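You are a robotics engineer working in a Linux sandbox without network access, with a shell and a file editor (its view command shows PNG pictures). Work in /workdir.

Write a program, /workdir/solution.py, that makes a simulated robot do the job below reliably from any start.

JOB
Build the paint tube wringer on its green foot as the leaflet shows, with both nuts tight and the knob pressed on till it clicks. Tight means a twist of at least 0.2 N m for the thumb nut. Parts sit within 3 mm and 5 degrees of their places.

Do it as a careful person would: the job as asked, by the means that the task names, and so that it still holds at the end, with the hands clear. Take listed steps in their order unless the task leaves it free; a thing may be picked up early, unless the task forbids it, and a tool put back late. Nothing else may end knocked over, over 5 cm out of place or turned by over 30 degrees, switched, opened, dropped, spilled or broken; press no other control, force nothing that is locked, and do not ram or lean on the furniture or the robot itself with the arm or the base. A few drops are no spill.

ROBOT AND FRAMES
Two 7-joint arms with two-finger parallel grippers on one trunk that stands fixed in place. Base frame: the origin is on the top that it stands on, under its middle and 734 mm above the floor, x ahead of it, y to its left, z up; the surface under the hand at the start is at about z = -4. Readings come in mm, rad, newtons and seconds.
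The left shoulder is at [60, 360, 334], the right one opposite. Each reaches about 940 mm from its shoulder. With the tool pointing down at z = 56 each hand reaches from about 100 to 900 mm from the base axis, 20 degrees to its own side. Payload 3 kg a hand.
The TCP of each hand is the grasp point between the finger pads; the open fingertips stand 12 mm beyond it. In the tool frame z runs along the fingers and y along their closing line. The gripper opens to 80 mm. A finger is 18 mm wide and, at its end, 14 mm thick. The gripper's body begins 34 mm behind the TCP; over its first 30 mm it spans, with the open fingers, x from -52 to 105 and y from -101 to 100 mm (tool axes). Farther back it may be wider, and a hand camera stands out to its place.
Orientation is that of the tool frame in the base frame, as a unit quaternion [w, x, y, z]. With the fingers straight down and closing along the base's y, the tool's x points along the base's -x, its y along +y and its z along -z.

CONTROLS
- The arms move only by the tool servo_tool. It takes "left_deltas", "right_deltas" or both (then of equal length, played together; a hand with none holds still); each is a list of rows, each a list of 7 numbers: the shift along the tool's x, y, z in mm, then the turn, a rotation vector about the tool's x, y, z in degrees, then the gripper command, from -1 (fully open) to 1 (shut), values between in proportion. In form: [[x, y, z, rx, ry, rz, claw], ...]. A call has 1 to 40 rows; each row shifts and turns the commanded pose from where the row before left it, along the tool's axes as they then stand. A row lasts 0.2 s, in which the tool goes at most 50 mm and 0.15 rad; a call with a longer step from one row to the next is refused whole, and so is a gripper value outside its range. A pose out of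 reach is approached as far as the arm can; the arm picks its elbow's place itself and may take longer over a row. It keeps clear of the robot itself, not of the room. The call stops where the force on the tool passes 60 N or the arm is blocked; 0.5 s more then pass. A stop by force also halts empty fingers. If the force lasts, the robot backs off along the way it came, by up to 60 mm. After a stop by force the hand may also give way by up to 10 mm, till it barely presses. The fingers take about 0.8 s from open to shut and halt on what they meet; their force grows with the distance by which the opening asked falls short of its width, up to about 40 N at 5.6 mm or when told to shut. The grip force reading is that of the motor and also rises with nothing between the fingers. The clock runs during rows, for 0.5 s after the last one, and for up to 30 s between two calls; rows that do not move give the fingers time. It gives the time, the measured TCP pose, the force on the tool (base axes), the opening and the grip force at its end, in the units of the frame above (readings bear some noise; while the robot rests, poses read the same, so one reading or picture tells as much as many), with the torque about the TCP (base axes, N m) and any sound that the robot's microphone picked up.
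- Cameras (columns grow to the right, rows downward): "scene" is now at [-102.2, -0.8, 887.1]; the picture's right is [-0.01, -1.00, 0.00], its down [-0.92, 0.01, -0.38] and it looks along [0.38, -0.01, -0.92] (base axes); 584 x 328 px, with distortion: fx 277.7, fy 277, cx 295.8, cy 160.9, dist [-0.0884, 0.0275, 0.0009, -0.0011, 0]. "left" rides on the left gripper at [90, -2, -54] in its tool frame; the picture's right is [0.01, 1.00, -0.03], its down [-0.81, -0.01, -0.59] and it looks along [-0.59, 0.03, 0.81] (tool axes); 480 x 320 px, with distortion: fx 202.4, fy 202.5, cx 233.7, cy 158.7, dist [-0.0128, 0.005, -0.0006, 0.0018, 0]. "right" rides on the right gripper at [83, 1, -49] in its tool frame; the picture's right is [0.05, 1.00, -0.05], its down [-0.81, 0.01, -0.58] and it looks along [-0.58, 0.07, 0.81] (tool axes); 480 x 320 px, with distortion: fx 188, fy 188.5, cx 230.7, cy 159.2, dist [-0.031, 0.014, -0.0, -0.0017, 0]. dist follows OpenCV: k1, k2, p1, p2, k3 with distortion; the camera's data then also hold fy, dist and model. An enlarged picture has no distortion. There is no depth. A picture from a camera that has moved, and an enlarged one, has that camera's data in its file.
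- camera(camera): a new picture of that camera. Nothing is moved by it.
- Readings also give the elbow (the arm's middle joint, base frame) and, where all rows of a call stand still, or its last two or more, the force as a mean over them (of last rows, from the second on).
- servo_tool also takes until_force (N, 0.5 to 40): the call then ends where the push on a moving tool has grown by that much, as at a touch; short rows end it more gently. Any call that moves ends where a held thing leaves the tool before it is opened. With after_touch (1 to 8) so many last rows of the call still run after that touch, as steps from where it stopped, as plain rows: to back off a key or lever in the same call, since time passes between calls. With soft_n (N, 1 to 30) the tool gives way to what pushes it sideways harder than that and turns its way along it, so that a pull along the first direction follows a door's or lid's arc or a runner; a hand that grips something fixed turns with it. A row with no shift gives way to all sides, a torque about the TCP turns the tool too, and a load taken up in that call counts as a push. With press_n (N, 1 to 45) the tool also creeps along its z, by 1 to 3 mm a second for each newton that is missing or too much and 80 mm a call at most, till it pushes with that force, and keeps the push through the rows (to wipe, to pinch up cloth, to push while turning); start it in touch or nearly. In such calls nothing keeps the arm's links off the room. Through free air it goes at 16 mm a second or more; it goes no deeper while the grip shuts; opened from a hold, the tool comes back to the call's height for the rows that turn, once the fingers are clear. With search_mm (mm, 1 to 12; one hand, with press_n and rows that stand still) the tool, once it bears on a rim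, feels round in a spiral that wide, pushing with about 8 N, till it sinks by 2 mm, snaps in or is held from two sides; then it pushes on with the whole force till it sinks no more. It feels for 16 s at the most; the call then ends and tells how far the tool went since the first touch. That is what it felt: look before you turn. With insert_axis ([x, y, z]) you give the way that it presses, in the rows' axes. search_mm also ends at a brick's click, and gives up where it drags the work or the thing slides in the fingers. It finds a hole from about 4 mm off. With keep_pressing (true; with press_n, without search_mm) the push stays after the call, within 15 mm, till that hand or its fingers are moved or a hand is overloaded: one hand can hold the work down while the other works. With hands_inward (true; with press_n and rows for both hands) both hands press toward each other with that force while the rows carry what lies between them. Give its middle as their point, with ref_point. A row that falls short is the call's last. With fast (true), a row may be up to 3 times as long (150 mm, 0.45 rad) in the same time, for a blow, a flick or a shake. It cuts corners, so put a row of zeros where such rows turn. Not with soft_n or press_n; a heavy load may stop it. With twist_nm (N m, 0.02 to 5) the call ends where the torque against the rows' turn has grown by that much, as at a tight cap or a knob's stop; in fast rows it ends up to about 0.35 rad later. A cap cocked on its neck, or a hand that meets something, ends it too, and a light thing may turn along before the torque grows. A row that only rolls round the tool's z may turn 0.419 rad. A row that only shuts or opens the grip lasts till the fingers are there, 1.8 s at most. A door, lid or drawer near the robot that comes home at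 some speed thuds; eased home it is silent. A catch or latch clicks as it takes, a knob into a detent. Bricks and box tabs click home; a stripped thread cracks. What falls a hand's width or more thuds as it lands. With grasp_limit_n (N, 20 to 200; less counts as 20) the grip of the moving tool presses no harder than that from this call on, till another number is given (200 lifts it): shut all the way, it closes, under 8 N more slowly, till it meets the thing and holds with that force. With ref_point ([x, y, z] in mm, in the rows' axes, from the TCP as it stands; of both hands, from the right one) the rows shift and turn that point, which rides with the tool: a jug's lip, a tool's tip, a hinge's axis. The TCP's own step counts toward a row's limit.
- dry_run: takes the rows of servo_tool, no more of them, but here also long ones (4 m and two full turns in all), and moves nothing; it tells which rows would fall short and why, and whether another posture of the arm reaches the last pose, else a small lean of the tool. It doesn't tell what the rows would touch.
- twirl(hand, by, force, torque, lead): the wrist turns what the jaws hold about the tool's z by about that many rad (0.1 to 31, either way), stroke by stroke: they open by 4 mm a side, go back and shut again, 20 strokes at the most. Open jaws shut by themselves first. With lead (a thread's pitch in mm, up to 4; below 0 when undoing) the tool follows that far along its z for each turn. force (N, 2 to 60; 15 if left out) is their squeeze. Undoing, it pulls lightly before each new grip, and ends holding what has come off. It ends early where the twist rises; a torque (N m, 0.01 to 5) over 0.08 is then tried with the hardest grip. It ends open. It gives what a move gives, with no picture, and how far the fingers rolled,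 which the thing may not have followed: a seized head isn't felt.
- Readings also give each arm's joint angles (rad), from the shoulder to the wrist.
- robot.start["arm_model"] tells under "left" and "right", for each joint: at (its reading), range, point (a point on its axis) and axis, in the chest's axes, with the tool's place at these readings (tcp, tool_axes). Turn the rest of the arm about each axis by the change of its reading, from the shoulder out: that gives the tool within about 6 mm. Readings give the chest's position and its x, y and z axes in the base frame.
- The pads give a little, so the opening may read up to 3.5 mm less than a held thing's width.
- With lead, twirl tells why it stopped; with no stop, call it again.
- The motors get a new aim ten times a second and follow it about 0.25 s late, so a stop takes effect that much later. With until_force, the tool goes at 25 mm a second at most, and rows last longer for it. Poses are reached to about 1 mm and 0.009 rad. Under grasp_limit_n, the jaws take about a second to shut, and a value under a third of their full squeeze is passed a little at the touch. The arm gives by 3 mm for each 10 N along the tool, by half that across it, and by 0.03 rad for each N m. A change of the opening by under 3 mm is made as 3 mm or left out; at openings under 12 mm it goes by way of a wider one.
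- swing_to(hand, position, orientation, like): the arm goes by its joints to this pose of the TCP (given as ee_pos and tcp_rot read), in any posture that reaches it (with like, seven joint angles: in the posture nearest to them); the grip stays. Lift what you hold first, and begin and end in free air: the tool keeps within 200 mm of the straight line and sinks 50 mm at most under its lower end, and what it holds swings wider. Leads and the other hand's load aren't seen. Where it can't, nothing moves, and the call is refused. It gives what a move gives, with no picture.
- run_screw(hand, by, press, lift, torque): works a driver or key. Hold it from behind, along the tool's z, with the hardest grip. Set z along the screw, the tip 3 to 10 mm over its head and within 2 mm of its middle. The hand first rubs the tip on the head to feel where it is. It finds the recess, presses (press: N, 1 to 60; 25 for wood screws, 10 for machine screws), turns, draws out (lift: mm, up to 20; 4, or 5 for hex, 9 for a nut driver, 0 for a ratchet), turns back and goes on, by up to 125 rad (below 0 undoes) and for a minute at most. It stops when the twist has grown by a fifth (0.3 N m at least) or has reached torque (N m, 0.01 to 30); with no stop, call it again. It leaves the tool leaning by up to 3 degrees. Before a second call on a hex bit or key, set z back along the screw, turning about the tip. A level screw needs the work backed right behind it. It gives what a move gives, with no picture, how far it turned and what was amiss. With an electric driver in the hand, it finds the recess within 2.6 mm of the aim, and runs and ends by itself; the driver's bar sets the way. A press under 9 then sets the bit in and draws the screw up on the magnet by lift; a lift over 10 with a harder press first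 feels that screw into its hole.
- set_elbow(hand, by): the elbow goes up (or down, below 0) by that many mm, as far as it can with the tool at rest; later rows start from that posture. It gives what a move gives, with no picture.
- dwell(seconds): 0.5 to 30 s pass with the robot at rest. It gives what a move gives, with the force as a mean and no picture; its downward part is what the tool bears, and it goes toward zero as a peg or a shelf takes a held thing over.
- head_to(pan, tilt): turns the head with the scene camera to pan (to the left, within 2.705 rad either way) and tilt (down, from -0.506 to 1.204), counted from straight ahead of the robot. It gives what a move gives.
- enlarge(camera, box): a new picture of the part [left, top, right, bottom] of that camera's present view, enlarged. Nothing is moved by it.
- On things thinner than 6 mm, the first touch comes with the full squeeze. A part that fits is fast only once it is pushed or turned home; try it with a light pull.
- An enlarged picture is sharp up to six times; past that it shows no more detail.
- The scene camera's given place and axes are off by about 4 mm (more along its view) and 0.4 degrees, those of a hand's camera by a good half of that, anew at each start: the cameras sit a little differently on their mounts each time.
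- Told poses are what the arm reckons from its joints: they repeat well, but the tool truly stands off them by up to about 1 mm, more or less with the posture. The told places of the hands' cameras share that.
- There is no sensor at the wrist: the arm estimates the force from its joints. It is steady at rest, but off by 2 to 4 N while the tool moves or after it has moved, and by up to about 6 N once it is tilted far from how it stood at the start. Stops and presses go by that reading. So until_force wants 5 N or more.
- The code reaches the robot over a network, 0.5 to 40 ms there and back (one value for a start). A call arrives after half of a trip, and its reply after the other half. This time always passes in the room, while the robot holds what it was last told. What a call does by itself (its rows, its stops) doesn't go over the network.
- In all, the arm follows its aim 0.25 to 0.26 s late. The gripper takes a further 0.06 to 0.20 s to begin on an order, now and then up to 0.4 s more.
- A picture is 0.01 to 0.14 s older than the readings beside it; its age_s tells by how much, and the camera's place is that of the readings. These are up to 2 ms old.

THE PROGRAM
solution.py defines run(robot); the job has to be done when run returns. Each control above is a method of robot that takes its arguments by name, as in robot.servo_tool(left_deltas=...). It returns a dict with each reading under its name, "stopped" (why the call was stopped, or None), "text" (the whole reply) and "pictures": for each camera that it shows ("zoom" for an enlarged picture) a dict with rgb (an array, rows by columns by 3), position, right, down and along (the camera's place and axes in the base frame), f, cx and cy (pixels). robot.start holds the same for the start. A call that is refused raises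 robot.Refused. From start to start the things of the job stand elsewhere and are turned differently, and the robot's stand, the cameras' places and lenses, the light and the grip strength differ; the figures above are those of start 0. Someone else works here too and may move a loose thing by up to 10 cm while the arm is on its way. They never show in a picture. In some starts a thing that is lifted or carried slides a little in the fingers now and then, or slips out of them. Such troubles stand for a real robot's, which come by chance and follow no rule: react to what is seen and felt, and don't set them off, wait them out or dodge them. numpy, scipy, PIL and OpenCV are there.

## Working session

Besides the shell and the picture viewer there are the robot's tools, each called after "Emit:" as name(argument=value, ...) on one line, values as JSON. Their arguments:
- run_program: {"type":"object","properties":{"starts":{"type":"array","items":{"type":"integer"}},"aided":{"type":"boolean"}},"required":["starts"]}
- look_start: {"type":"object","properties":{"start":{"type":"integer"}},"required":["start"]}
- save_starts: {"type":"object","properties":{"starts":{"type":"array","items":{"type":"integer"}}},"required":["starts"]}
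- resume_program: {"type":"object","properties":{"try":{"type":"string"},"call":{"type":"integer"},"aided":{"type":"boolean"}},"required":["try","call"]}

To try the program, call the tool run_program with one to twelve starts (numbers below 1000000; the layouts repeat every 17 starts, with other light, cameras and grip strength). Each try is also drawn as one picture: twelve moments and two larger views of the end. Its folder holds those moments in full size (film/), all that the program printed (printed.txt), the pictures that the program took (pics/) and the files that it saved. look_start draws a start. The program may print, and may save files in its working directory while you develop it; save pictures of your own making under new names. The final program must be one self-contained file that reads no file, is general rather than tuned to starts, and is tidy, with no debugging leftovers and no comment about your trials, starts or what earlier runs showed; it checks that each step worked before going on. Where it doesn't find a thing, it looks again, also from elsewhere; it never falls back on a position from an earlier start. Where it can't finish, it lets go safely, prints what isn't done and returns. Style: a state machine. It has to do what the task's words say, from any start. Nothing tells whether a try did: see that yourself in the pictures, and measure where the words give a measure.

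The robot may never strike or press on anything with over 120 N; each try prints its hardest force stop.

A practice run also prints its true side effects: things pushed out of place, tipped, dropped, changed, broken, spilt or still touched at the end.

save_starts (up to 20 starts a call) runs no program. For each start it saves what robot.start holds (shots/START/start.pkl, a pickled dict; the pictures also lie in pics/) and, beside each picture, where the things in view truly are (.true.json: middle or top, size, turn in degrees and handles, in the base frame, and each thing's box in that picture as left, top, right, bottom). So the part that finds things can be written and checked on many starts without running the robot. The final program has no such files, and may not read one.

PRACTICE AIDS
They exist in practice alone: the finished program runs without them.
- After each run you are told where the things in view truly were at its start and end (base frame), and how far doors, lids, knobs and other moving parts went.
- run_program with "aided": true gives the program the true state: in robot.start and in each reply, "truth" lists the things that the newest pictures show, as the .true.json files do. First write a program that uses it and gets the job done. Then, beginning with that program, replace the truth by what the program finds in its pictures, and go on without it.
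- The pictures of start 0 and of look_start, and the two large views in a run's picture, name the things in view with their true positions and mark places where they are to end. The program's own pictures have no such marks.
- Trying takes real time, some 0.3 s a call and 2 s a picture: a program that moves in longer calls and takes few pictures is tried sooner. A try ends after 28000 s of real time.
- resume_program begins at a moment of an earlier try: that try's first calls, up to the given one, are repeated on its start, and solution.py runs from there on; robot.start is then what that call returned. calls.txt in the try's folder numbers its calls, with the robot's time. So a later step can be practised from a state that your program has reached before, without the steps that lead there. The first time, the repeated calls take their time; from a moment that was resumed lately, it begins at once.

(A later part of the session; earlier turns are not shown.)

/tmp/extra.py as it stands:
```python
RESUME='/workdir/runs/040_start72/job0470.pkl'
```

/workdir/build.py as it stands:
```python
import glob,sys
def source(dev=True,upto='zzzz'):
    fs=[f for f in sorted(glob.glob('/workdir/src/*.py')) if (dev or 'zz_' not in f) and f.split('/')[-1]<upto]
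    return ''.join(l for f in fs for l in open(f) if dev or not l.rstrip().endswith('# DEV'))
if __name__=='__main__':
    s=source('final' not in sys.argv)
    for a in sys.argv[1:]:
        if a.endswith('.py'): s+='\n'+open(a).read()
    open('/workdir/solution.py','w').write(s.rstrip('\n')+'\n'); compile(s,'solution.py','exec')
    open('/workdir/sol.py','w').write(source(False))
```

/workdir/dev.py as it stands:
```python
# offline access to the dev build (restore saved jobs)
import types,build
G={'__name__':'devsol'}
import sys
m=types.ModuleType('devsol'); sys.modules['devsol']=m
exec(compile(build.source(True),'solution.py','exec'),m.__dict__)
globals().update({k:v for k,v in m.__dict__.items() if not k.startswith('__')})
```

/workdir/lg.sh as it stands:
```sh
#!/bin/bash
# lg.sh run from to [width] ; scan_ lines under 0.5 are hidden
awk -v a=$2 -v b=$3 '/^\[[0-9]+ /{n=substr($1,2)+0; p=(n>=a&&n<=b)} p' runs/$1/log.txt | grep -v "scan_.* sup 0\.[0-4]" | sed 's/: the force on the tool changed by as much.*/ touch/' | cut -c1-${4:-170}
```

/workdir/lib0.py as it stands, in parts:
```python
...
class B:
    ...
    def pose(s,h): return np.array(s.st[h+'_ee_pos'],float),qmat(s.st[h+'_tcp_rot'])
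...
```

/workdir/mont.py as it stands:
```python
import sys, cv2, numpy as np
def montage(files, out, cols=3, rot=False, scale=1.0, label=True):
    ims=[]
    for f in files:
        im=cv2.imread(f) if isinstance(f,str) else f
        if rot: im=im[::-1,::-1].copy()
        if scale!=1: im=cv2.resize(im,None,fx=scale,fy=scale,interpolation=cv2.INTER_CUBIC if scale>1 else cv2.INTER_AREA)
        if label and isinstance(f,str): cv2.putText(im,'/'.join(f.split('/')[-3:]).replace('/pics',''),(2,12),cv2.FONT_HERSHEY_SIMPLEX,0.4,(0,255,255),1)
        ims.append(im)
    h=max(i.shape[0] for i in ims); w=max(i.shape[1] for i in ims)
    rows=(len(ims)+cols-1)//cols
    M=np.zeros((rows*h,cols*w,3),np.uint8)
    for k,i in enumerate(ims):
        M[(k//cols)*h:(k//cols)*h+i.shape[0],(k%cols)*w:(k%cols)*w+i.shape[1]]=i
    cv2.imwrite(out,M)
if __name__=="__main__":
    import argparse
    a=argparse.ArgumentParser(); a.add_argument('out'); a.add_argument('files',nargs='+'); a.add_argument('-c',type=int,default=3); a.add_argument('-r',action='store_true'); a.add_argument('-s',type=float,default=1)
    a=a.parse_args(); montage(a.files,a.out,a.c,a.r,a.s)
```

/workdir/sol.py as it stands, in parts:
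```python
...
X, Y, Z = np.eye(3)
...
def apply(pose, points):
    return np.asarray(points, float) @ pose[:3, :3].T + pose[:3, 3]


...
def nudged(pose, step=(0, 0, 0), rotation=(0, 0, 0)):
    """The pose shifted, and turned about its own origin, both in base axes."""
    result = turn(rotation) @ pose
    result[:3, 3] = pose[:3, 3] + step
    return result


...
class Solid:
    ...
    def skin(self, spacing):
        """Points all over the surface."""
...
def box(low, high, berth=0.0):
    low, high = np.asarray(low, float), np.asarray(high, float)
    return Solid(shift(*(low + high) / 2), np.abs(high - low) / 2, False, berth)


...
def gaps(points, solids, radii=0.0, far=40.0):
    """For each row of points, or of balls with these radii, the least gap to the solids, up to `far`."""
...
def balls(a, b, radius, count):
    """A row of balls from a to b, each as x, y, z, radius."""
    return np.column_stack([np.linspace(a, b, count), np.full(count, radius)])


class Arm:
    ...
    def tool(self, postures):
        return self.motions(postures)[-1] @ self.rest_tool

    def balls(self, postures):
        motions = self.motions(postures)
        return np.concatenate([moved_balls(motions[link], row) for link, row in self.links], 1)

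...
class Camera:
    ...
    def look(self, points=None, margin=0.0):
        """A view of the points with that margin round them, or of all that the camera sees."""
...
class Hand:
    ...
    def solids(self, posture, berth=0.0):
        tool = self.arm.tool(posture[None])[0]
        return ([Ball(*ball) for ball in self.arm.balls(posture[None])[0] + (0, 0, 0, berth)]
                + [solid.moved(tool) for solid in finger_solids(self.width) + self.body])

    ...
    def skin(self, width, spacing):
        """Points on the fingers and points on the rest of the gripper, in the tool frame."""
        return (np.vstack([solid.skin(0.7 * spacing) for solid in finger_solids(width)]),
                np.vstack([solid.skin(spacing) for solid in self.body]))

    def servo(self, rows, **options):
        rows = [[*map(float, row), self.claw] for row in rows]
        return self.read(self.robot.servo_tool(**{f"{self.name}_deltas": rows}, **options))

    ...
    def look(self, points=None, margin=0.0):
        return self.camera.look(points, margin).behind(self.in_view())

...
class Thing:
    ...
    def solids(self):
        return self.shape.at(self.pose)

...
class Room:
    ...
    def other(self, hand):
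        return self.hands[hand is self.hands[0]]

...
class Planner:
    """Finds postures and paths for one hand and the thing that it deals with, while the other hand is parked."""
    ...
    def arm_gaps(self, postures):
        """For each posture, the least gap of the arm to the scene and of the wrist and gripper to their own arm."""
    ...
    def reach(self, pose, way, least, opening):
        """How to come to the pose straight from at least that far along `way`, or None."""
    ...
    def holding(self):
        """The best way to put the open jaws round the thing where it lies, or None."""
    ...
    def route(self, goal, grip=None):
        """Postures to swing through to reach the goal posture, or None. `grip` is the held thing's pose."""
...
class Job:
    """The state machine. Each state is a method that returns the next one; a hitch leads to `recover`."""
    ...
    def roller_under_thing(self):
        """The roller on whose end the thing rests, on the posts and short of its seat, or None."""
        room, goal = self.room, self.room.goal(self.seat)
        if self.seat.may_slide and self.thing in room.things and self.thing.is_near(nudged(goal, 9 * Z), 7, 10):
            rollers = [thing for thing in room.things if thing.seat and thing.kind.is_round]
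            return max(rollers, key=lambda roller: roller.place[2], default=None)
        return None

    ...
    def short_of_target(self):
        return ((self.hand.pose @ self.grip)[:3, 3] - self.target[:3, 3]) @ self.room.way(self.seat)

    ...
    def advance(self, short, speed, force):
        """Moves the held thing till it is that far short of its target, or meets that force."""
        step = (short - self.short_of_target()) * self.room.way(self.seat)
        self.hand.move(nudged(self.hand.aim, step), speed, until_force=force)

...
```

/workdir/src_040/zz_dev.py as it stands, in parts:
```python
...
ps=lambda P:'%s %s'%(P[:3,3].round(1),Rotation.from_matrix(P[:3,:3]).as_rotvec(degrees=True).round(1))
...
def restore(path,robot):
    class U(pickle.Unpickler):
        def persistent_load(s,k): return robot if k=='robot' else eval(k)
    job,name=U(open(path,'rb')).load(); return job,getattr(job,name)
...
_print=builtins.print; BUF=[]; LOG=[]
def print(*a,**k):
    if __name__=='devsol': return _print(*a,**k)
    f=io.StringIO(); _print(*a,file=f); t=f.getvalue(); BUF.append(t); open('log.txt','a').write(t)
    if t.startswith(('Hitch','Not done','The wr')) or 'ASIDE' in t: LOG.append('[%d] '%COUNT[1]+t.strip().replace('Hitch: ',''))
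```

```bash
cd /workdir; cat rs.sh; cat > /tmp/x.py <<'E'
RESUME='/workdir/runs/042_start71/job0175.pkl'
def lower(job):
    h=job.hand
    job.advance(16,15,12)
    for k in range(18):
        r=h.servo([[*(-Z@h.aim[:3,:3]),0,0,0],np.zeros(6),np.zeros(6)]); h.aim=nudged(h.aim,-Z)
        _print(round(job.short_of_target(),1),h.force,r['left_moment'],r['stopped'])
        if np.linalg.norm(h.force)>25 or r['stopped']: break
    v=job.head.look([h.pose[:3,3]],200); cv2.imwrite('x1.png',v.rgb[...,::-1])
    o=job.room.other(h)
    raise SystemError
Job.lower=lower
E
python3 build.py /tmp/x.py; sed -n 168,172p runs/042_start71/calls.txt
```

```text
#!/bin/bash
# rs.sh run count : prepares a resume
echo "RESUME='/workdir/runs/$1/job$(printf %04d $2).pkl'" > /tmp/extra.py; [ -n "$3" ] && cat $3 >> /tmp/extra.py; python3 build.py /tmp/extra.py
echo call $(( $2 - $(awk -v n="[$2" '$1==n{exit} /REFUSED/{c++} END{print c+0}' runs/$1/log.txt) ))
168 255.1 s swing_to
169 258.3 s swing_to
170 261.2 s swing_to
171 262.2 s dwell
172 262.2 s enlarge
```

Emit:
resume_program(try="042_start71", call=170, aided=true)

```text
start 71: the program ran to its end; ended at 287 s after 25 calls; force stops 0; side effects: wr saddle1 is still touched; picture: runs/043_start71/film.png
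truly, at the start (base frame, mm): brass saddle middle [276.0, -212.0, 10.0], turned 147.0 degrees; brass saddle middle [147.0, -75.0, 10.0], turned -119.0 degrees; spacer block middle [429.0, -281.0, 10.0], turned -110.0 degrees; top block middle [520.0, -482.0, 4.0], turned 13.0 degrees; top block middle [184.0, -32.0, 4.0], turned 106.0 degrees; drive roller middle [397.0, -143.0, 17.0], turned 37.0 degrees; top roller middle [455.0, -146.0, 17.0], turned 165.0 degrees; bridge plate middle [432.0, -499.0, 15.0], turned 98.0 degrees; thumb nut middle [533.0, -705.0, 1.0], turned 159.0 degrees; thumb nut middle [338.0, -460.0, 9.0], turned 98.0 degrees; winding knob middle [342.0, -593.0, 23.0], turned -20.0 degrees; leaflet middle [628.0, -259.0, 118.0], turned -85.0 degrees; roller board middle [428.0, -139.0, 0.0], turned -105.0 degrees; bridge board middle [370.0, -522.0, 2.0], turned -110.0 degrees; head rail middle [408.0, 247.0, 0.0], turned 45.0 degrees
truly, at the end (base frame, mm): brass saddle middle [348.0, -378.0, 22.0], turned 94.0 degrees; brass saddle middle [341.0, -269.0, 97.0], turned -86.0 degrees; spacer block middle [429.0, -281.0, 10.0], turned -110.0 degrees; spacer block middle [233.0, -603.0, 10.0], turned 74.0 degrees; top block middle [520.0, -482.0, 4.0], turned 13.0 degrees; top block middle [184.0, -32.0, 4.0], turned 106.0 degrees; drive roller middle [397.0, -143.0, 17.0], turned 37.0 degrees; top roller middle [455.0, -146.0, 17.0], turned 165.0 degrees; bridge plate middle [432.0, -499.0, 15.0], turned 98.0 degrees; thumb nut middle [533.0, -705.0, 1.0], turned 159.0 degrees; thumb nut middle [338.0, -460.0, 9.0], turned 98.0 degrees; winding knob middle [342.0, -593.0, 23.0], turned -20.0 degrees; roller board middle [428.0, -139.0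, 0.0], turned -105.0 degrees; bridge board middle [370.0, -522.0, 2.0], turned -110.0 degrees; leaflet middle [628.0, -259.0, 118.0], turned -85.0 degrees; steel cup middle [247.0, 160.0, 8.0], turned -128.0 degrees
16.3 [-0.6 -1.8  3.1] [0.22, -0.28, 0.1] None
15.4 [ 0.  -1.8  2.6] [0.11, -0.15, 0.16] None
13.7 [ 0.3 -1.1  2.3] [-0.03, -0.11, 0.06] None
13.3 [ 0.4 -1.2  1.6] [-0.09, -0.21, 0.0] None
12.0 [-0.4 -1.7  1.6] [0.14, -0.04, 0.11] None
11.6 [-0.7 -1.6  1.4] [0.1, -0.02, 0.14] None
9.8 [-0.1 -2.   3.2] [0.32, -0.04, 0.22] None
9.2 [ 0.  -2.2  2.1] [0.22, -0.02, 0.1] None
8.2 [-0.4 -1.7  1.9] [0.08, -0.09, 0.14] None
7.5 [-0.5 -1.7  1.8] [0.15, -0.15, 0.01] None
5.8 [-0.6 -1.4  2.4] [0.16, -0.32, 0.2] None
5.4 [-0.7 -2.   3.3] [0.32, -0.2, 0.3] None
3.9 [-0.8 -3.1  3. ] [0.19, -0.19, 0.26] None
3.4 [-1.  -2.8  3.6] [0.21, -0.15, 0.28] None
1.8 [-0.2 -1.3  2.6] [-0.07, -0.16, 0.11] None
1.4 [-0.4 -1.6  2.8] [-0.06, -0.25, 0.13] None
0.7 [ 0.1 -4.2  6.9] [0.49, -0.07, 0.1] None
0.4 [-0.2 -2.6  9.7] [0.69, -0.14, 0.22] None
Traceback (most recent call last):
  File "solution.py", line 2454, in run
    try: job.run(state)
         ~~~~~~~^^^^^^^
  File "solution.py", line 1720, in run
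    state = state()
  File "solution.py", line 2475, in lower
    raise SystemError
SystemError
181s 200 calls; CRASH Traceback (most recent call last):
  File "solution.py", line 2454, in run
    try: job.run(state)
         ~~~~~~~^^^^^^^
  File "solution.py", line 1720, in run
    state = state()
  File "solution.py", line 2475, in lower
    raise SystemError
SystemError
```

```bash
cd /workdir; ./lg.sh 042_start80 455 493; echo =====; ./lg.sh 042_start84 222 262
```

```text
[457 1053s] accept
[457 1053s] choose
[457 1056s] approach knob [302. 258.  24.] left cost 3.1 lean 18
[462 1060s] inspect
   134 part knob d [-0.5 -2.5 -2.9] [-1.9 -0.1  1.1] sup 0.85/180 0.796
[464 1063s] grasp
   135 near knob d [0.  0.2 0.2] [ 0.1  0.  -0.3] sup 0.80/174 
[470 1068s] carry
   136 held knob d [-0.4  1.   2.3] [ 0.   0.  -0.1] sup 0.93/165 -0.991
   STOP swing_to stopped (left hand): the force on the tool passed its limit at 62 N (the readings are from after the stop); the commanded pose is now the measured one
Hitch: the arm did not go the planned way.
[473 1075s] recover
[474 1077s] carry
   137 held knob d [-0.  -0.3  0.1] [-0.1  0.  -0.2] sup 0.90/165 -0.991
[476 1081s] align
   138 held knob d [-0.   0.3 -0.4] [0.3 0.  0.2] sup 0.94/165 -0.991
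   139 foot foot d [0.  0.6 0.4] [-0.   0.  -0.1] sup 0.72/55 0.77/48 0.789
[481 1084s] press_knob
   STOP servo_tool stopped in row 37 (left hand) touch
   advanced 18.0 [ 0.3 -2.2 -1.7]
   STOP servo_tool stopped in row 2 (left hand): it sank and bears again, or is held from two sides; the commanded pose is now the measured one
    heard: snap
   felt 1.118252689756271 [ 2.2 -3.8 -1.6] True
[485 1103s] check
   140 foot foot d [-0.1  0.5  0.2] [-0.  0.  0.] sup 0.74/29 0.60/23 0.699
   141 check knob d [ 1.1 -1.7  0.4] [0.4 0.  0.1] sup 0.98/66 
[489 1105s] accept
[489 1105s] choose
[489 1105s] finish
The wringer is built.
=====
[226 605s] lower
   advanced -0.5 [0.3 1.  1.7]
   advanced -0.3 [0.8 4.6 1.8]
   070 held spacer block d [ 0.1  0.2 -1.9] [-0.3  0.2  0.1] sup 0.77/80 -0.487
   lowered [-0.6 -1.  -2.3] [0.1 0.  0. ] [0.8 4.6 1.8]
[231 623s] check
   071 foot foot d [-0.6  0.3  0.5] [ 0.   0.1 -0. ] sup 0.79/485 0.79/167 0.788
   072 check spacer block d [ 0.7 -0.  12.6] [ 1.2 -0.2  0.1] sup 0.75/128 
   073 foot foot d [-0.6  1.2  0.2] [ 0.1  0.1 -0.1] sup 0.71/464 0.72/356 0.717
   074 check spacer block d [ 0.7 -0.3 12.8] [ 1.2 -0.1  0.2] sup 0.76/153 
[243 636s] reject
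Hitch: the right spacer block is not fast in its place.
[243 636s] recover
[244 637s] shift_roller
   STOP swing_to stopped (right hand): the force on the tool passed its limit at 82 N (the readings are from after the stop); the commanded pose is now the measured one
Hitch: the arm did not go the planned way.
[245 640s] recover
[246 640s] choose
[246 643s] approach right spacer block [335. -46.  72.] left cost 5.0 lean 45
[251 650s] inspect
   075 part thumb nut d [-1.1 -0.2  0.9] [  0.3   0.1 -14.1] sup 0.91/72 0.914
   076 part spacer block d [-1.1 -1.2 -1.3] [ 1.2 -0.5  0.1] sup 0.83/147 0.713
[254 656s] grasp
   077 near spacer block d [0.3 0.1 0.8] [-0.1  0.2 -0.2] sup 0.86/135 
[259 664s] carry
   078 held spacer block d [-0.5  0.2  0.5] [-0.3 -0.3 -0. ] sup 0.75/150 -0.342
[261 674s] align
   079 held spacer block d [-0.2  0.3  0.1] [-0.1 -0.4  0.2] sup 0.81/160 -0.342
   080 foot foot d [-0.7 -0.9  0.2] [0.  0.  0.1] sup 0.89/394 0.81/139 0.876
```

```bash
cd /workdir; cat > hit.py <<'E'
from dev import *
def name(room,s):
    for k,o in enumerate(room.stand):
        if o is s: return 'stand%d'%k
    for k,o in enumerate(room.backdrop):
        if o is s: return 'backdrop%d'%k
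def near(job,h,q=None,n=4):
    room=job.room; q=h.posture if q is None else q; pose=h.arm.tool(q[None])[0] if q is not h.posture else h.pose
    parts=[('finger',apply(pose,h.skin(round(h.width),6)[0]),0)]+[('body%d'%k,apply(pose,s.skin(5)),0) for k,s in enumerate(h.body)]
    if job.grip is not None and h is job.hand: parts.append(('held',job.thing.skin(pose@job.grip,4),0))
    parts+=[('ball%d'%k,b[None,:3],b[3]) for k,b in enumerate(h.arm.balls(q[None])[0]) if k>6]
    obs=[(name(room,s),[s]) for s in room.stand+room.backdrop]+[(t.kind.name,t.solids()) for t in [room.foot]+room.things if not (t is job.thing and job.grip is not None)]+[('other',room.other(h).solids(room.other(h).posture)),('table',[box((-999,-1999,-99),(1999,1999,room.table))])]
    return sorted((round(float(gaps(p,s,r,200))),a,b) for a,p,r in parts for b,s in obs)[:n]
E
cat > /tmp/a.py <<'E'
from hit import *
for run,a,b in (('042_start84',243,245),('042_start80',457,473)):
  j0,_=restore('runs/%s/job%04d.pkl'%(run,a),None); job,state=restore('runs/%s/job%04d.pkl'%(run,b),None)
  h=job.hand; print(run,h.name,ps(h.pose),h.posture,h.force,h.width); print(near(job,h))
  h0=j0.hand; print(' before',h0.name,ps(h0.pose),h0.posture)
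  if a==243:
    r=j0.roller_under_thing(); h0=[x for x in j0.room.hands if x.name==h.name][0]; reach=Planner(j0.room,h0,r).holding(); route=Planner(j0.room,h0).route(reach.posture); q0=h0.posture
  else:
    j0=job; h0=h; q=h.posture; q0=h.posture=job.plan.reach.posture; reach=job.reach; route=Planner(job.room,h,job.thing).route(reach.posture,job.grip)
  print(' goal',ps(reach.start),reach.posture); print(np.array([q0]+route))
  for u,v in zip([q0]+route,route):
    for q in np.linspace(u,v,6): print('  ',q,h0.arm.tool(q[None])[0,:3,3].round(),near(j0,h0,q,2))
E
python3 - < /tmp/a.py
```

```text
042_start84 right [284.7  35.2 126.2] [114.6 -78.2  60.6] [ 1.01  0.52  0.29  2.   -0.65  1.54 -0.28] [-2.2  0.7  3.3] 80.0
[(1, 'finger', 'foot'), (27, 'body0', 'foot'), (46, 'ball20', 'other'), (52, 'body1', 'foot')]
 before right [285.5  34.2 129.4] [106.  -67.   71.6] [ 1.06  0.65  0.31  1.88 -0.74  1.79 -0.29]
 goal [339.2   0.2 113.1] [ 119.8 -134.3    0. ] [ 0.63  0.16  0.27  2.55 -0.1   0.44 -0.47]
[[ 1.06  0.65  0.31  1.88 -0.74  1.79 -0.29]
 [ 0.84  0.41  0.29  2.21 -0.42  1.12 -0.38]
 [ 0.63  0.16  0.27  2.55 -0.1   0.44 -0.47]]
   [ 1.06  0.65  0.31  1.88 -0.74  1.79 -0.29] [285.  34. 129.] [(1, 'finger', 'foot'), (25, 'body0', 'foot')]
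   [ 1.01  0.6   0.3   1.95 -0.67  1.66 -0.31] [285.  26. 115.] [(-3, 'finger', 'foot'), (11, 'body0', 'foot')]
   [ 0.97  0.55  0.3   2.01 -0.61  1.52 -0.33] [283.  21. 104.] [(-2, 'finger', 'foot'), (1, 'body0', 'foot')]
   [ 0.93  0.5   0.3   2.08 -0.55  1.39 -0.35] [282.  18.  96.] [(-2, 'finger', 'foot'), (0, 'body0', 'foot')]
   [ 0.88  0.45  0.29  2.15 -0.48  1.25 -0.37] [282.  16.  90.] [(-3, 'body0', 'foot'), (1, 'finger', 'foot')]
   [ 0.84  0.41  0.29  2.21 -0.42  1.12 -0.38] [284.  15.  87.] [(-2, 'body0', 'foot'), (5, 'body1', 'foot')]
   [ 0.84  0.41  0.29  2.21 -0.42  1.12 -0.38] [284.  15.  87.] [(-2, 'body0', 'foot'), (5, 'body1', 'foot')]
   [ 0.8   0.36  0.28  2.28 -0.36  0.98 -0.4 ] [289.  15.  87.] [(-2, 'body0', 'foot'), (5, 'body1', 'foot')]
   [ 0.76  0.31  0.28  2.35 -0.29  0.84 -0.42] [297.  14.  90.] [(8, 'body0', 'foot'), (14, 'body1', 'foot')]
   [ 0.71  0.26  0.28  2.41 -0.23  0.71 -0.44] [308.  12.  95.] [(7, 'body2', 'foot'), (21, 'body0', 'foot')]
   [ 0.67  0.21  0.27  2.48 -0.17  0.57 -0.45] [322.   8. 103.] [(20, 'body2', 'foot'), (33, 'body0', 'foot')]
   [ 0.63  0.16  0.27  2.55 -0.1   0.44 -0.47] [339.   0. 113.] [(34, 'body0', 'foot'), (36, 'finger', 'spacer block')]
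042_start80 left [411.4 -87.7 108.8] [-115.4 -124.8  -34.6] [ 0.83  0.51  0.17  1.96 -0.54  0.98 -0.13] [ 3.4 -3.1 -3.4] 38.2
[(0, 'finger', 'thumb nut'), (4, 'finger', 'foot'), (7, 'finger', 'bridge plate'), (11, 'finger', 'top block')]
 before right [325.9   5.5 148.2] [-47.7 173.3  -0. ] [ 0.55  0.06  0.38  2.56 -0.04  0.52  0.44]
 goal [ 364.2 -212.    34. ] [-115.5 -132.7  -32.8] [ 1.06  0.83  0.11  1.61 -0.51  0.95  0.06]
[[ 0.58 -0.1  -0.05  2.97 -0.56  0.52 -0.47]
 [ 0.58 -0.17 -0.03  2.97 -0.5   0.57 -0.52]
 [ 1.22  0.52 -0.23  1.98 -0.3   0.85 -0.23]
 [ 1.06  0.83  0.11  1.61 -0.51  0.95  0.06]]
   [ 0.58 -0.1  -0.05  2.97 -0.56  0.52 -0.47] [303. 232.  88.] [(55, 'ball15', 'stand7'), (61, 'ball14', 'stand7')]
   [ 0.58 -0.11 -0.05  2.97 -0.55  0.53 -0.48] [303. 232.  91.] [(55, 'ball15', 'stand7'), (62, 'ball14', 'stand7')]
   [ 0.58 -0.13 -0.04  2.97 -0.53  0.54 -0.49] [303. 232.  94.] [(56, 'ball15', 'stand7'), (62, 'ball14', 'stand7')]
   [ 0.58 -0.14 -0.04  2.97 -0.52  0.55 -0.5 ] [303. 232.  97.] [(56, 'ball15', 'stand7'), (63, 'ball14', 'stand7')]
   [ 0.58 -0.15 -0.04  2.97 -0.51  0.56 -0.51] [303. 232. 100.] [(56, 'ball15', 'stand7'), (63, 'ball14', 'stand7')]
   [ 0.58 -0.17 -0.03  2.97 -0.5   0.57 -0.52] [303. 232. 103.] [(57, 'ball15', 'stand7'), (64, 'ball14', 'stand7')]
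   [ 0.58 -0.17 -0.03  2.97 -0.5   0.57 -0.52] [303. 232. 103.] [(57, 'ball15', 'stand7'), (64, 'ball14', 'stand7')]
   [ 0.71 -0.03 -0.07  2.78 -0.46  0.63 -0.46] [347. 176. 110.] [(98, 'held', 'table'), (99, 'body2', 'thumb nut')]
   [ 0.84  0.11 -0.11  2.58 -0.42  0.68 -0.41] [381. 113. 113.] [(56, 'body2', 'bridge plate'), (57, 'body2', 'thumb nut')]
   [ 0.97  0.24 -0.15  2.38 -0.38  0.74 -0.35] [403.  44. 112.] [(20, 'finger', 'bridge plate'), (24, 'body0', 'foot')]
   [ 1.1   0.38 -0.19  2.18 -0.34  0.8  -0.29] [411. -28. 109.] [(13, 'finger', 'bridge plate'), (27, 'body0', 'thumb nut')]
   [ 1.22  0.52 -0.23  1.98 -0.3   0.85 -0.23] [ 404. -103.  103.] [(-4, 'finger', 'thumb nut'), (-2, 'finger', 'bridge plate')]
   [ 1.22  0.52 -0.23  1.98 -0.3   0.85 -0.23] [ 404. -103.  103.] [(-4, 'finger', 'thumb nut'), (-2, 'finger', 'bridge plate')]
   [ 1.19  0.58 -0.16  1.91 -0.34  0.87 -0.17] [ 398. -126.   89.] [(12, 'held', 'bridge plate'), (12, 'held', 'thumb nut')]
   [ 1.16  0.64 -0.09  1.83 -0.38  0.89 -0.12] [ 390. -149.   75.] [(27, 'finger', 'drive roller'), (30, 'held', 'bridge plate')]
   [ 1.13  0.7  -0.03  1.76 -0.42  0.91 -0.06] [ 382. -171.   61.] [(26, 'body6', 'thumb nut'), (28, 'body6', 'foot')]
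   [ 1.09  0.76  0.04  1.69 -0.47  0.93 -0.  ] [ 373. -192.   47.] [(15, 'body6', 'thumb nut'), (19, 'body6', 'foot')]
   [ 1.06  0.83  0.11  1.61 -0.51  0.95  0.06] [ 364. -212.   34.] [(19, 'finger', 'table'), (22, 'held', 'table')]
```

```bash
cd /workdir; ./lg.sh 042_start82 520 740 | grep -v "recover$\|choose$" | head -120
```

```text
[525 1210s] approach bridge plate [332. 480.  17.] left cost 2.8 lean 15
[527 1212s] inspect
   142 part bridge plate d [ 1.3 -1.5 -1.1] [-0.7  0.6 -0.2] sup 0.94/178 0.941
[529 1213s] grasp
   143 near bridge plate d [-0. -0. -0.] [ 0.2  0.2 -0. ] sup 0.78/141 
[535 1218s] carry
   144 held bridge plate d [0.1 0.3 0.1] [0.2 0.2 0.1] sup 0.77/102 -0.569
[538 1224s] align
   145 held bridge plate d [-0.1  0.9 -0.1] [ 0.3  0.2 -0. ] sup 0.67/101 -0.569
   146 foot foot d [ 0.2 -0.5  0.5] [-0.  -0.   0.1] sup 0.81/94 0.00/0 0.529
[543 1236s] lower
   advanced 0.5 [-0.9  0.9  5.5]
   147 held bridge plate d [-0.2 -0.3  0.1] [-0.   0.2 -0. ] sup 0.75/95 -0.569
   lowered [ 0.4 -0.4  0.6] [ 0.2  0.1 -0.1] [-0.9  0.9  5.5]
[546 1260s] check
   148 foot foot d [ 0.5 -0.6  1.1] [0.1 0.  0.1] sup 0.88/320 0.88/128 0.887
   149 check bridge plate d [ 0.1 -0.4 -0.3] [-0.3  0.  -0. ] sup 0.75/176 
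[550 1263s] accept
[550 1270s] approach right thumb nut [132. -89.   2.] left cost 4.3 lean 15
[553 1273s] inspect
   150 part thumb nut d [-0.   0.6  0.1] [ 0.   0.  -0.6] sup 0.93/71 0.93
   151 part thumb nut d [-0.2 -0.2 -0.4] [-0.3 -0.1  1.9] sup 0.95/70 0.955
[556 1276s] grasp
   152 near thumb nut d [-0.5  0.1 -0.5] [0.1 0.2 0.3] sup 0.91/76 
[562 1281s] carry
   153 held thumb nut d [0.8 0.2 0.6] [ 0.  -0.2 -0. ] sup 0.90/64 -1.333
   DROP thumb nut [ -24. -155.  120.]
    heard: thud
Hitch: the thumb nut slipped out of the fingers.
[569 1287s] survey
[576 1294s] search
   155 scan_brass thumb nut [119.9 107.6   0.2] [-179.4  -11.4   -0.2] sup 0.90/96 [0.86 1.  ]
[584 1328s] approach ASIDE thumb nut [120. 108.   0.] left cost 41.7 lean 26
   REFUSED swing_to it found no way there; nothing moved
   from [-0.72  0.87  2.17  3.01  1.97 -0.53 -2.6 ] to [-0.81  0.19  2.17  2.97  2.26  0.14 -2.88] [120. 109.  88.]
   REFUSED swing_to it found no way there; nothing moved
   from [-0.72  0.87  2.17  3.01  1.97 -0.53 -2.6 ] to [-0.76  0.53  2.17  2.99  2.12 -0.2  -2.74] [111. 110. 131.]
   REFUSED swing_to it found no way there; nothing moved
   from [-0.72  0.87  2.17  3.01  1.97 -0.53 -2.6 ] to [-0.74  0.7   2.17  3.    2.04 -0.36 -2.67] [114. 110. 152.]
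   REFUSED swing_to it found no way there; nothing moved
   from [-0.72  0.87  2.17  3.01  1.97 -0.53 -2.6 ] to [-0.73  0.78  2.17  3.    2.01 -0.45 -2.64] [116. 109. 162.]
Hitch: the arm did not go the planned way.
[591 1347s] approach right thumb nut [ 126. -152.    1.] left cost 5.8 lean 15
[596 1355s] inspect
   157 part thumb nut d [-0.2 -0.2  0.2] [0.  0.  0.3] sup 0.92/71 0.922
[598 1356s] grasp
   158 near thumb nut d [-0.2  0.1 -0.2] [ 0.   0.1 -0.4] sup 0.91/76 
[604 1362s] carry
   159 held thumb nut d [0.4 0.1 0.1] [ 0.1 -0.2  0. ] sup 0.90/70 -0.433
[606 1366s] align
   160 held thumb nut d [ 0.2 -0.2  0.1] [-0.1  0.   0. ] sup 0.91/67 -0.433
   161 foot foot d [-0.5  0.5 -0. ] [-0.  -0.1 -0.1] sup 0.63/270 0.77/99 0.668
[611 1370s] start_nut
   STOP servo_tool stopped in row 4 (left hand) touch
   advanced 18.1 [-0.1  0.2 -0.1]
   STOP servo_tool stopped in row 2 (left hand): it sank and bears again, or is held from two sides; the commanded pose is now the measured one
   felt 7.782075286595543 [-0.5 -1.5 -0.3]
   162 held thumb nut d [ 0.5 -0.3 -0.4] [ 0.   0.1 -0.4] sup 0.91/70 0.067
[616 1379s] tighten
   163 foot foot d [-0.9  1.  -0.7] [-0.1  0.   0.1] sup 0.75/219 0.75/105 0.756
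   twirl ['fingers rolled: 16.057'] 43.7
   at [ 1.21 -1.53 -3.1 ] [  0.15   0.07 -21.1 ]
   twirl ['fingers rolled: 15.708'] 43.7
   at [ 1.01 -1.63 -3.3 ] [ 0.06 -0.57 -1.39]
   STOP twirl the twist at the wrist rose to the torque asked for
   twirl ['fingers rolled: 4.224'] 43.0
   at [ 1.31 -1.93 -1.6 ] [  0.13  -0.08 136.  ]
[630 1542s] check
   164 foot foot d [ 0.3 -1.   0.8] [ 0.  -0.1  0. ] sup 0.84/127 0.46/36 0.769
   165 check thumb nut d [0.1 0.2 0.6] [-0.   0.3  1.3] sup 0.84/71 
[634 1544s] accept
[634 1574s] approach ASIDE thumb nut [120. 108.   0.] left cost 46.6 lean 26
   REFUSED swing_to it found no way there; nothing moved
   from [-0.74  0.74  1.93  2.77  2.35 -0.56 -3.23] to [-0.81  0.19  2.17  2.97  2.26  0.14 -2.88] [120. 109.  88.]
   REFUSED swing_to it found no way there; nothing moved
   from [-0.78  0.49  2.08  2.9   2.16 -0.23 -2.87] to [-0.81  0.19  2.17  2.97  2.26  0.14 -2.88] [120. 109.  88.]
   REFUSED swing_to it found no way there; nothing moved
   from [-0.8   0.33  2.15  2.94  2.19 -0.04 -2.84] to [-0.81  0.19  2.17  2.97  2.26  0.14 -2.88] [120. 109.  88.]
   REFUSED swing_to it found no way there; nothing moved
   from [-0.82  0.26  2.17  2.96  2.23  0.05 -2.87] to [-0.81  0.19  2.17  2.97  2.26  0.14 -2.88] [120. 109.  88.]
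Hitch: the arm did not go the planned way.
[646 1624s] approach ASIDE thumb nut [120. 108.   0.] right cost 51.7 lean 15
   STOP swing_to stopped (left hand): the force on the tool passed its limit at 60 N (the readings are from after the stop); the commanded pose is now the measured one
Hitch: the arm did not go the planned way.
[648 1661s] approach ASIDE thumb nut [120. 108.   0.] right cost 51.7 lean 15
   REFUSED swing_to it found no way there; nothing moved
   from [ 0.73 -0.07  0.63  2.97  2.17  0.12 -2.67] to [ 2.25 -0.25 -0.79  2.98  2.31  0.04 -2.73] [103. 112. 102.]
   REFUSED swing_to it found no way there; nothing moved
   from [ 1.41 -0.16  0.01  2.98  2.21  0.1  -2.67] to [ 2.25 -0.25 -0.79  2.98  2.31  0.04 -2.73] [103. 112. 102.]
   REFUSED swing_to it found no way there; nothing moved
   from [ 1.73 -0.2  -0.28  3.    2.22  0.09 -2.64] to [ 2.25 -0.25 -0.79  2.98  2.31  0.04 -2.73] [103. 112. 102.]
   REFUSED swing_to it found no way there; nothing moved
   from [ 1.99 -0.23 -0.54  2.98  2.29  0.06 -2.71] to [ 2.25 -0.25 -0.79  2.98  2.31  0.04 -2.73] [103. 112. 102.]
Hitch: the arm did not go the planned way.
[657 1729s] approach ASIDE thumb nut [120. 108.   0.] right cost 51.7 lean 15
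[665 1748s] inspect
   166 part thumb nut d [-1.  -0.   0.6] [-0.1 -0.1  2.7] sup 0.93/95 0.931
[667 1750s] grasp
   167 near thumb nut d [0.3 0.7 1. ] [ 0.5 -0.2  0.7] sup 0.85/89 
[673 1755s] carry
   168 held thumb nut d [-0.4 -0.4 -0.8] [-0.3  0.3 -0.1] sup 0.85/78 -0.433
[676 1759s] set_down
   169 held thumb nut d [-0.4 -0.1 -0.1] [-0.1  0.3 -0. ] sup 0.88/78 -0.433
   STOP servo_tool stopped in row 7 (right hand) touch
   170 part thumb nut d [-0.7  0.1 -0.2] [0.4 0.1 0.3] sup 0.92/94 0.925
[682 1790s] approach ASIDE thumb nut [207. -12.   1.] right cost 35.2 lean 26
[684 1802s] inspect
   171 part thumb nut d [-0.  -0.2 -0.3] [-0.  -0.5 -0.4] sup 0.95/89 0.947
[686 1804s] grasp
   172 near thumb nut d [0.7 0.4 0.6] [ 0.2 -0.3 -0.2] sup 0.89/82 
[692 1809s] carry
   173 held thumb nut d [-0.6  0.  -0.2] [-0.1  0.   0.1] sup 0.85/67 -2.033
[695 1816s] set_down
   174 held thumb nut d [-0.1  0.3 -0. ] [ 0.  -0.1  0.2] sup 0.84/67 -2.033
   175 part thumb nut d [ 3.5 -0.9 -2.7] [ 0.  13.3 -0.2] sup 0.46/81 0.379
[701 1823s] survey
   177 scan_brass thumb nut [ 203.8 -104.5    6.2] [  0.  -89.7   0. ] sup 0.79/84 [0.71 1.  ]
[710 1885s] approach left thumb nut [ 204. -104.    6.] left cost 14.0 lean 0
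[714 1900s] inspect
   178 part thumb nut d [0.9 1.1 1.2] [ 4.9 -0.5  0.2] sup 0.95/71 0.949
```

```bash
cd /workdir; cat > /tmp/a.py <<'E'
from hit import *
run,a,b='042_start82',646,647
j0,_=restore('runs/%s/job%04d.pkl'%(run,a),None); job,state=restore('runs/%s/job%04d.pkl'%(run,b),None)
h=job.room.hands[0]; print(run,h.name,ps(h.pose),h.posture,h.force,h.width); print(near(job,h))
h0=j0.room.hands[0]; print(' before',h0.name,ps(h0.pose),h0.posture,near(j0,h0)); q0=h0.posture
route=Planner(j0.room,h0).route(h0.parked)
for u,v in list(zip([q0]+route,route))[:2]:
    for q in np.linspace(u,v,8): print('  ',q,h0.arm.tool(q[None])[0,:3,3].round(),near(j0,h0,q,2),Planner(j0.room,h0).arm_gaps(q[None]))
E
python3 - < /tmp/a.py;  ./lg.sh 042_start82 714 740 | grep -v "recover$\|choose$"
```

```text
042_start82 left [153.6 112.   76.6] [132.4  98.2 -30. ] [-0.7   0.12  1.96  2.96  2.07  0.18 -2.67] [-1.   2.8 -0.7] 38.0
[(-3, 'body0', 'bridge plate'), (0, 'body0', 'foot'), (6, 'body0', 'top block'), (8, 'body0', 'thumb nut')]
 before left [125.9 104.1 100.3] [135.7  90.  -30.2] [-0.82  0.26  2.17  2.96  2.23  0.05 -2.87] [(28, 'body0', 'bridge plate'), (35, 'body0', 'foot'), (37, 'body0', 'top block'), (42, 'body0', 'thumb nut')]
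   [-0.82  0.26  2.17  2.96  2.23  0.05 -2.87] [126. 104. 100.] [(28, 'body0', 'bridge plate'), (35, 'body0', 'foot')] [-23.01]
   [-0.76  0.21  2.07  2.95  2.17  0.1  -2.8 ] [137. 107.  89.] [(12, 'body0', 'bridge plate'), (17, 'body0', 'foot')] [-20.63]
   [-0.71  0.15  1.98  2.95  2.11  0.16 -2.73] [148. 111.  80.] [(1, 'body0', 'bridge plate'), (3, 'body0', 'foot')] [-1.82]
   [-0.65  0.1   1.88  2.95  2.05  0.21 -2.65] [161. 114.  74.] [(-4, 'body0', 'bridge plate'), (0, 'body0', 'foot')] [16.98]
   [-0.59  0.04  1.79  2.95  1.99  0.26 -2.58] [175. 117.  69.] [(-5, 'body0', 'thumb nut'), (-4, 'body0', 'bridge plate')] [35.79]
   [-0.54 -0.01  1.7   2.95  1.94  0.31 -2.51] [189. 119.  68.] [(-4, 'body0', 'bridge plate'), (-4, 'body0', 'thumb nut')] [40.]
   [-0.48 -0.07  1.6   2.95  1.88  0.36 -2.44] [204. 121.  69.] [(-5, 'finger', 'top block'), (-4, 'body0', 'bridge plate')] [40.]
   [-0.42 -0.12  1.51  2.95  1.82  0.42 -2.37] [219. 122.  73.] [(-7, 'body6', 'top block'), (-6, 'finger', 'top block')] [40.]
   [-0.42 -0.12  1.51  2.95  1.82  0.42 -2.37] [219. 122.  73.] [(-7, 'body6', 'top block'), (-6, 'finger', 'top block')] [40.]
   [-0.37 -0.18  1.41  2.94  1.76  0.47 -2.3 ] [233. 122.  80.] [(-6, 'body6', 'top block'), (-6, 'finger', 'top block')] [40.]
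   [-0.31 -0.23  1.32  2.94  1.7   0.52 -2.23] [246. 122.  89.] [(-6, 'finger', 'top block'), (-5, 'finger', 'thumb nut')] [40.]
   [-0.25 -0.29  1.23  2.94  1.64  0.57 -2.15] [259. 120. 101.] [(-5, 'finger', 'thumb nut'), (-4, 'body6', 'bridge plate')] [40.]
   [-0.2  -0.34  1.13  2.94  1.58  0.62 -2.08] [270. 118. 116.] [(-5, 'finger', 'thumb nut'), (0, 'finger', 'foot')] [40.]
   [-0.14 -0.4   1.04  2.94  1.53  0.68 -2.01] [279. 115. 133.] [(4, 'finger', 'thumb nut'), (10, 'finger', 'foot')] [40.]
   [-0.08 -0.45  0.94  2.94  1.47  0.73 -1.94] [286. 112. 152.] [(23, 'finger', 'thumb nut'), (27, 'finger', 'foot')] [40.]
   [-0.03 -0.51  0.85  2.94  1.41  0.78 -1.87] [290. 108. 172.] [(43, 'finger', 'thumb nut'), (46, 'finger', 'foot')] [40.]
[714 1900s] inspect
   178 part thumb nut d [0.9 1.1 1.2] [ 4.9 -0.5  0.2] sup 0.95/71 0.949
[716 1901s] grasp
   179 near thumb nut d [ 0.7  0.  -1. ] [1.5 0.3 0. ] sup 0.91/70 
[722 1906s] carry
   180 held thumb nut d [-0.6  0.3  0.5] [ 0.5 -0.2  0.1] sup 0.94/42 -1.733
Hitch: the thumb nut has to be taken anew.
[724 1908s] carry
   181 held thumb nut d [-0.1 -0.1  0.1] [ 0.3 -0.2 -0. ] sup 0.90/42 -1.733
Hitch: there is no free way for the arm.
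[726 1946s] carry
   182 held thumb nut d [-0. -0. -0.] [ 0.2  0.1 -0.1] sup 0.93/42 -1.933
[730 1953s] set_down
   183 held thumb nut d [-0.1  0.6 -0.2] [-0.2  0.1  0.1] sup 0.89/42 -1.933
   STOP servo_tool stopped in row 7 (left hand) touch
   184 part thumb nut d [ 1.3  1.  -0. ] [-2.8  2.6 -0.3] sup 0.95/76 0.936
[736 1972s] approach ASIDE thumb nut [ 88. -99.   7.] left cost 9.3 lean 15
[738 1978s] inspect
   185 part thumb nut d [-0.1 -0.2  0.1] [-1.8  2.  -0.1] sup 0.91/71 0.908
[740 1979s] grasp
   186 near thumb nut d [-0.2  0.3 -0.4] [-0.5  0.4  0.5] sup 0.88/70 
```

```bash
cd /workdir; cat plantest.py; grep -n "arm_gaps" src/*.py; ./lg.sh 042_start81 560 640 | grep -v "recover$\|choose$"
```

```text
from world import *; import time
D=load()
import sys
for k in [int(a) for a in sys.argv[1:]] or D:
    R=world(k,D); out=[]; T=time.time(); tr=0; eye=np.array([-102,0,887.])
    def do(p,on):
        global tr
        t=p.thing; t0=time.time(); pl=Planner(R,p.hand,t); g=p.grasp.after; r1=Planner(R,p.hand).route(p.reach.posture); p.hand.posture=p.reach.posture; p.hand.width=p.grasp.width; m=on(pl,g,p.grasp.width); r2=pl.route(m.posture,g); p.hand.posture=PARKED; tr+=time.time()-t0
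        out.append('%s%.0f/%.0f:%.1f[%s%s]'%(p.hand.name[0],lean_of(p.reach.pose)/DEG,lean_of(m.pose)/DEG,p.cost,len(r1) if r1 else 'X',len(r2) if r2 else 'X')); t.pose=m.pose@g
    def aside(t):
        on=functools.partial(Planner.setting_down,spots=free_spots(R,t,eye)[:3]); p=best_plan(R,[t],on,1.5)
        out.append('ASIDE(%s %s'%(t.kind.name,t.place[:2].round()))
        if p: do(p,on)
        out.append('->%s)'%t.place[:2].round())
    for t in R.loose():
        if distance(t.pose,R.foot.pose)<200:
            later,seat=R.at_turn_of(t)
            if not best_plan(later,[t],functools.partial(Planner.mounting,seat=seat),1.5,math.inf): out.append('PRE'); aside(t)
    for seat in SEATS:
        ts=R.loose(seat.kind)
        if not ts: out.append('(none)'); R.things.append(Thing(seat.kind,R.goal(seat),R.scale,seat)); continue
        on=functools.partial(Planner.mounting,seat=seat)
        p=best_plan(R,ts,on,1.5)
        if not p: aside(ts[0]); p=best_plan(R,ts,on,1.5)
        t=p.thing if p else ts[0]
        if p: do(p,on)
        else: out.append('FAIL(%s %s)'%(seat.kind.name,t.place[:2]))
        t.pose=R.goal(seat); t.seat=seat
    print(k,'%.0fs %.0fs'%(time.time()-T,tr),*out,flush=True)
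src/i_plan.py:101:    def arm_gaps(self, postures):
src/i_plan.py:121:        room = self.arm_gaps(postures[best])
src/i_plan.py:274:                                      self.arm_gaps(postures) + 10]), tools[:, :3, 3]
[560 1430s] grasp
   160 near thumb nut d [0.8 0.  0.5] [-0.  -0.4  0. ] sup 0.82/88 
   STOP servo_tool stopped in row 5 (right hand) touch
Hitch: the fingers did not come round the thumb nut.
[565 1473s] approach ASIDE thumb nut [373. -56.   0.] left cost 37.6 lean 49
[571 1498s] inspect
   161 part thumb nut d [ 0.1 -0.4 -0.8] [-0.1  0.3 -0.3] sup 0.93/94 0.932
[575 1502s] grasp
   164 near thumb nut d [-0.1  0.2 -0.4] [ 0.1 -0.   0.2] sup 0.54/52 
   STOP servo_tool stopped in row 5 (left hand) touch
Hitch: the fingers did not come round the thumb nut.
[580 1557s] approach ASIDE thumb nut [373. -56.  -1.] right cost 38.4 lean 21
[587 1577s] inspect
   165 part thumb nut d [-0.7  0.1  0.3] [0.  0.1 0. ] sup 0.80/92 0.794
[589 1578s] grasp
   166 near thumb nut d [ 0.1 -0.6  0.3] [-0.3  0.1 -0.2] sup 0.62/88 
   STOP servo_tool stopped in row 5 (right hand) touch
Hitch: the fingers did not come round the thumb nut.
[594 1624s] approach ASIDE thumb nut [372. -56.  -0.] left cost 38.6 lean 26
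[600 1644s] inspect
   167 part thumb nut d [ 0.2  1.9 -0.9] [ 0.6 -0.1 -1.3] sup 0.76/90 0.76
[602 1646s] grasp
   168 near thumb nut d [-0.2 -1.3  0.7] [-0.4  0.1  1.2] sup 0.67/88 
   STOP servo_tool stopped in row 5 (left hand) touch
Hitch: the fingers did not come round the thumb nut.
[607 1694s] approach ASIDE thumb nut [372. -56.  -0.] right cost 39.4 lean 21
[613 1712s] inspect
   169 part thumb nut d [ 0.2  0.6 -0.2] [ 0.  -0.   0.8] sup 0.89/91 0.886
[615 1713s] grasp
   170 near thumb nut d [ 0.6 -0.4  0.5] [-0.1 -0.3 -0.5] sup 0.82/88 
   STOP servo_tool stopped in row 5 (right hand) touch
Hitch: the fingers did not come round the thumb nut.
[620 1757s] approach ASIDE thumb nut [373. -56.  -0.] left cost 39.7 lean 49
[626 1777s] inspect
   171 part thumb nut d [-0.  -0.4 -0.2] [0.5 0.4 0.4] sup 0.89/87 0.891
[629 1779s] grasp
   173 near thumb nut d [-0.   0.2 -0.5] [ 0.2 -0.2 -0.6] sup 0.94/52 
   STOP servo_tool stopped in row 4 (left hand) touch
Hitch: the fingers did not come round the thumb nut.
[634 1826s] approach ASIDE thumb nut [373. -56.  -1.] right cost 40.6 lean 21
```

```bash
cd /workdir; R=runs/042_start81; python3 mont.py /tmp/s.png $R/d161_part0.jpg $R/d165_part0.jpg $R/d166_near0.jpg $R/d167_part0.jpg $R/d169_part0.jpg $R/d171_part0.jpg -c 3 -s 0.8; ./lg.sh 042_start81 660 720 | grep -v "recover$\|choose$"
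```

```text
[664 1966s] approach ASIDE thumb nut [374. -54.  -1.] right cost 41.9 lean 49
[670 1984s] inspect
   179 part thumb nut d [1.2 2.3 0.8] [-0.6  0.6 -0.9] sup 0.91/94 0.908
[673 1986s] grasp
   181 near thumb nut d [ 0.   0.1 -0.1] [ 0.1 -0.1 -0.7] sup 0.96/52 
   STOP servo_tool stopped in row 5 (right hand) touch
Hitch: the fingers did not come round the thumb nut.
[678 2034s] approach ASIDE thumb nut [375. -51.  -0.] left cost 41.2 lean 21
[684 2050s] inspect
   182 part thumb nut d [-0.3 -0.5 -0. ] [-0.3 -0.1  2.2] sup 0.87/94 0.87
[686 2051s] grasp
   183 near thumb nut d [-0.   0.3  0.2] [ 0.2 -0.1 -1.9] sup 0.89/88 
[692 2056s] carry
   184 held thumb nut d [ 0.2 -0.1 -0. ] [-0.1  0.2 -0.1] sup 0.86/75 -1.723
[695 2061s] set_down
   185 held thumb nut d [-0.   0.2  0.3] [0.2 0.2 0. ] sup 0.84/76 -1.723
   186 part thumb nut d [-0.  -3.9 -0.7] [10.8 10.4 -2.5] sup 0.47/81 0.384
[701 2067s] survey
   188 scan_brass thumb nut [251.5 -80.2   8.5] [-44.  -79.5 -29.1] sup 0.75/84 [0.63 1.  ]
   189 scan_black knob [300.6  73.7  23.9] [ 72.5 -69.4  70.3] sup 0.52/139 [-0.26  0.  ]
[711 2145s] approach left thumb nut [251. -80.   9.] left cost 9.7 lean 0
[714 2159s] inspect
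   191 part thumb nut d [ 1.8 -0.4 -3.3] [-1.9  0.7  0.4] sup 0.79/71 0.785
[717 2160s] grasp
   193 near thumb nut d [-0.3  0.8  1.3] [-0.7 -0.  -0.1] sup 0.62/71 
```

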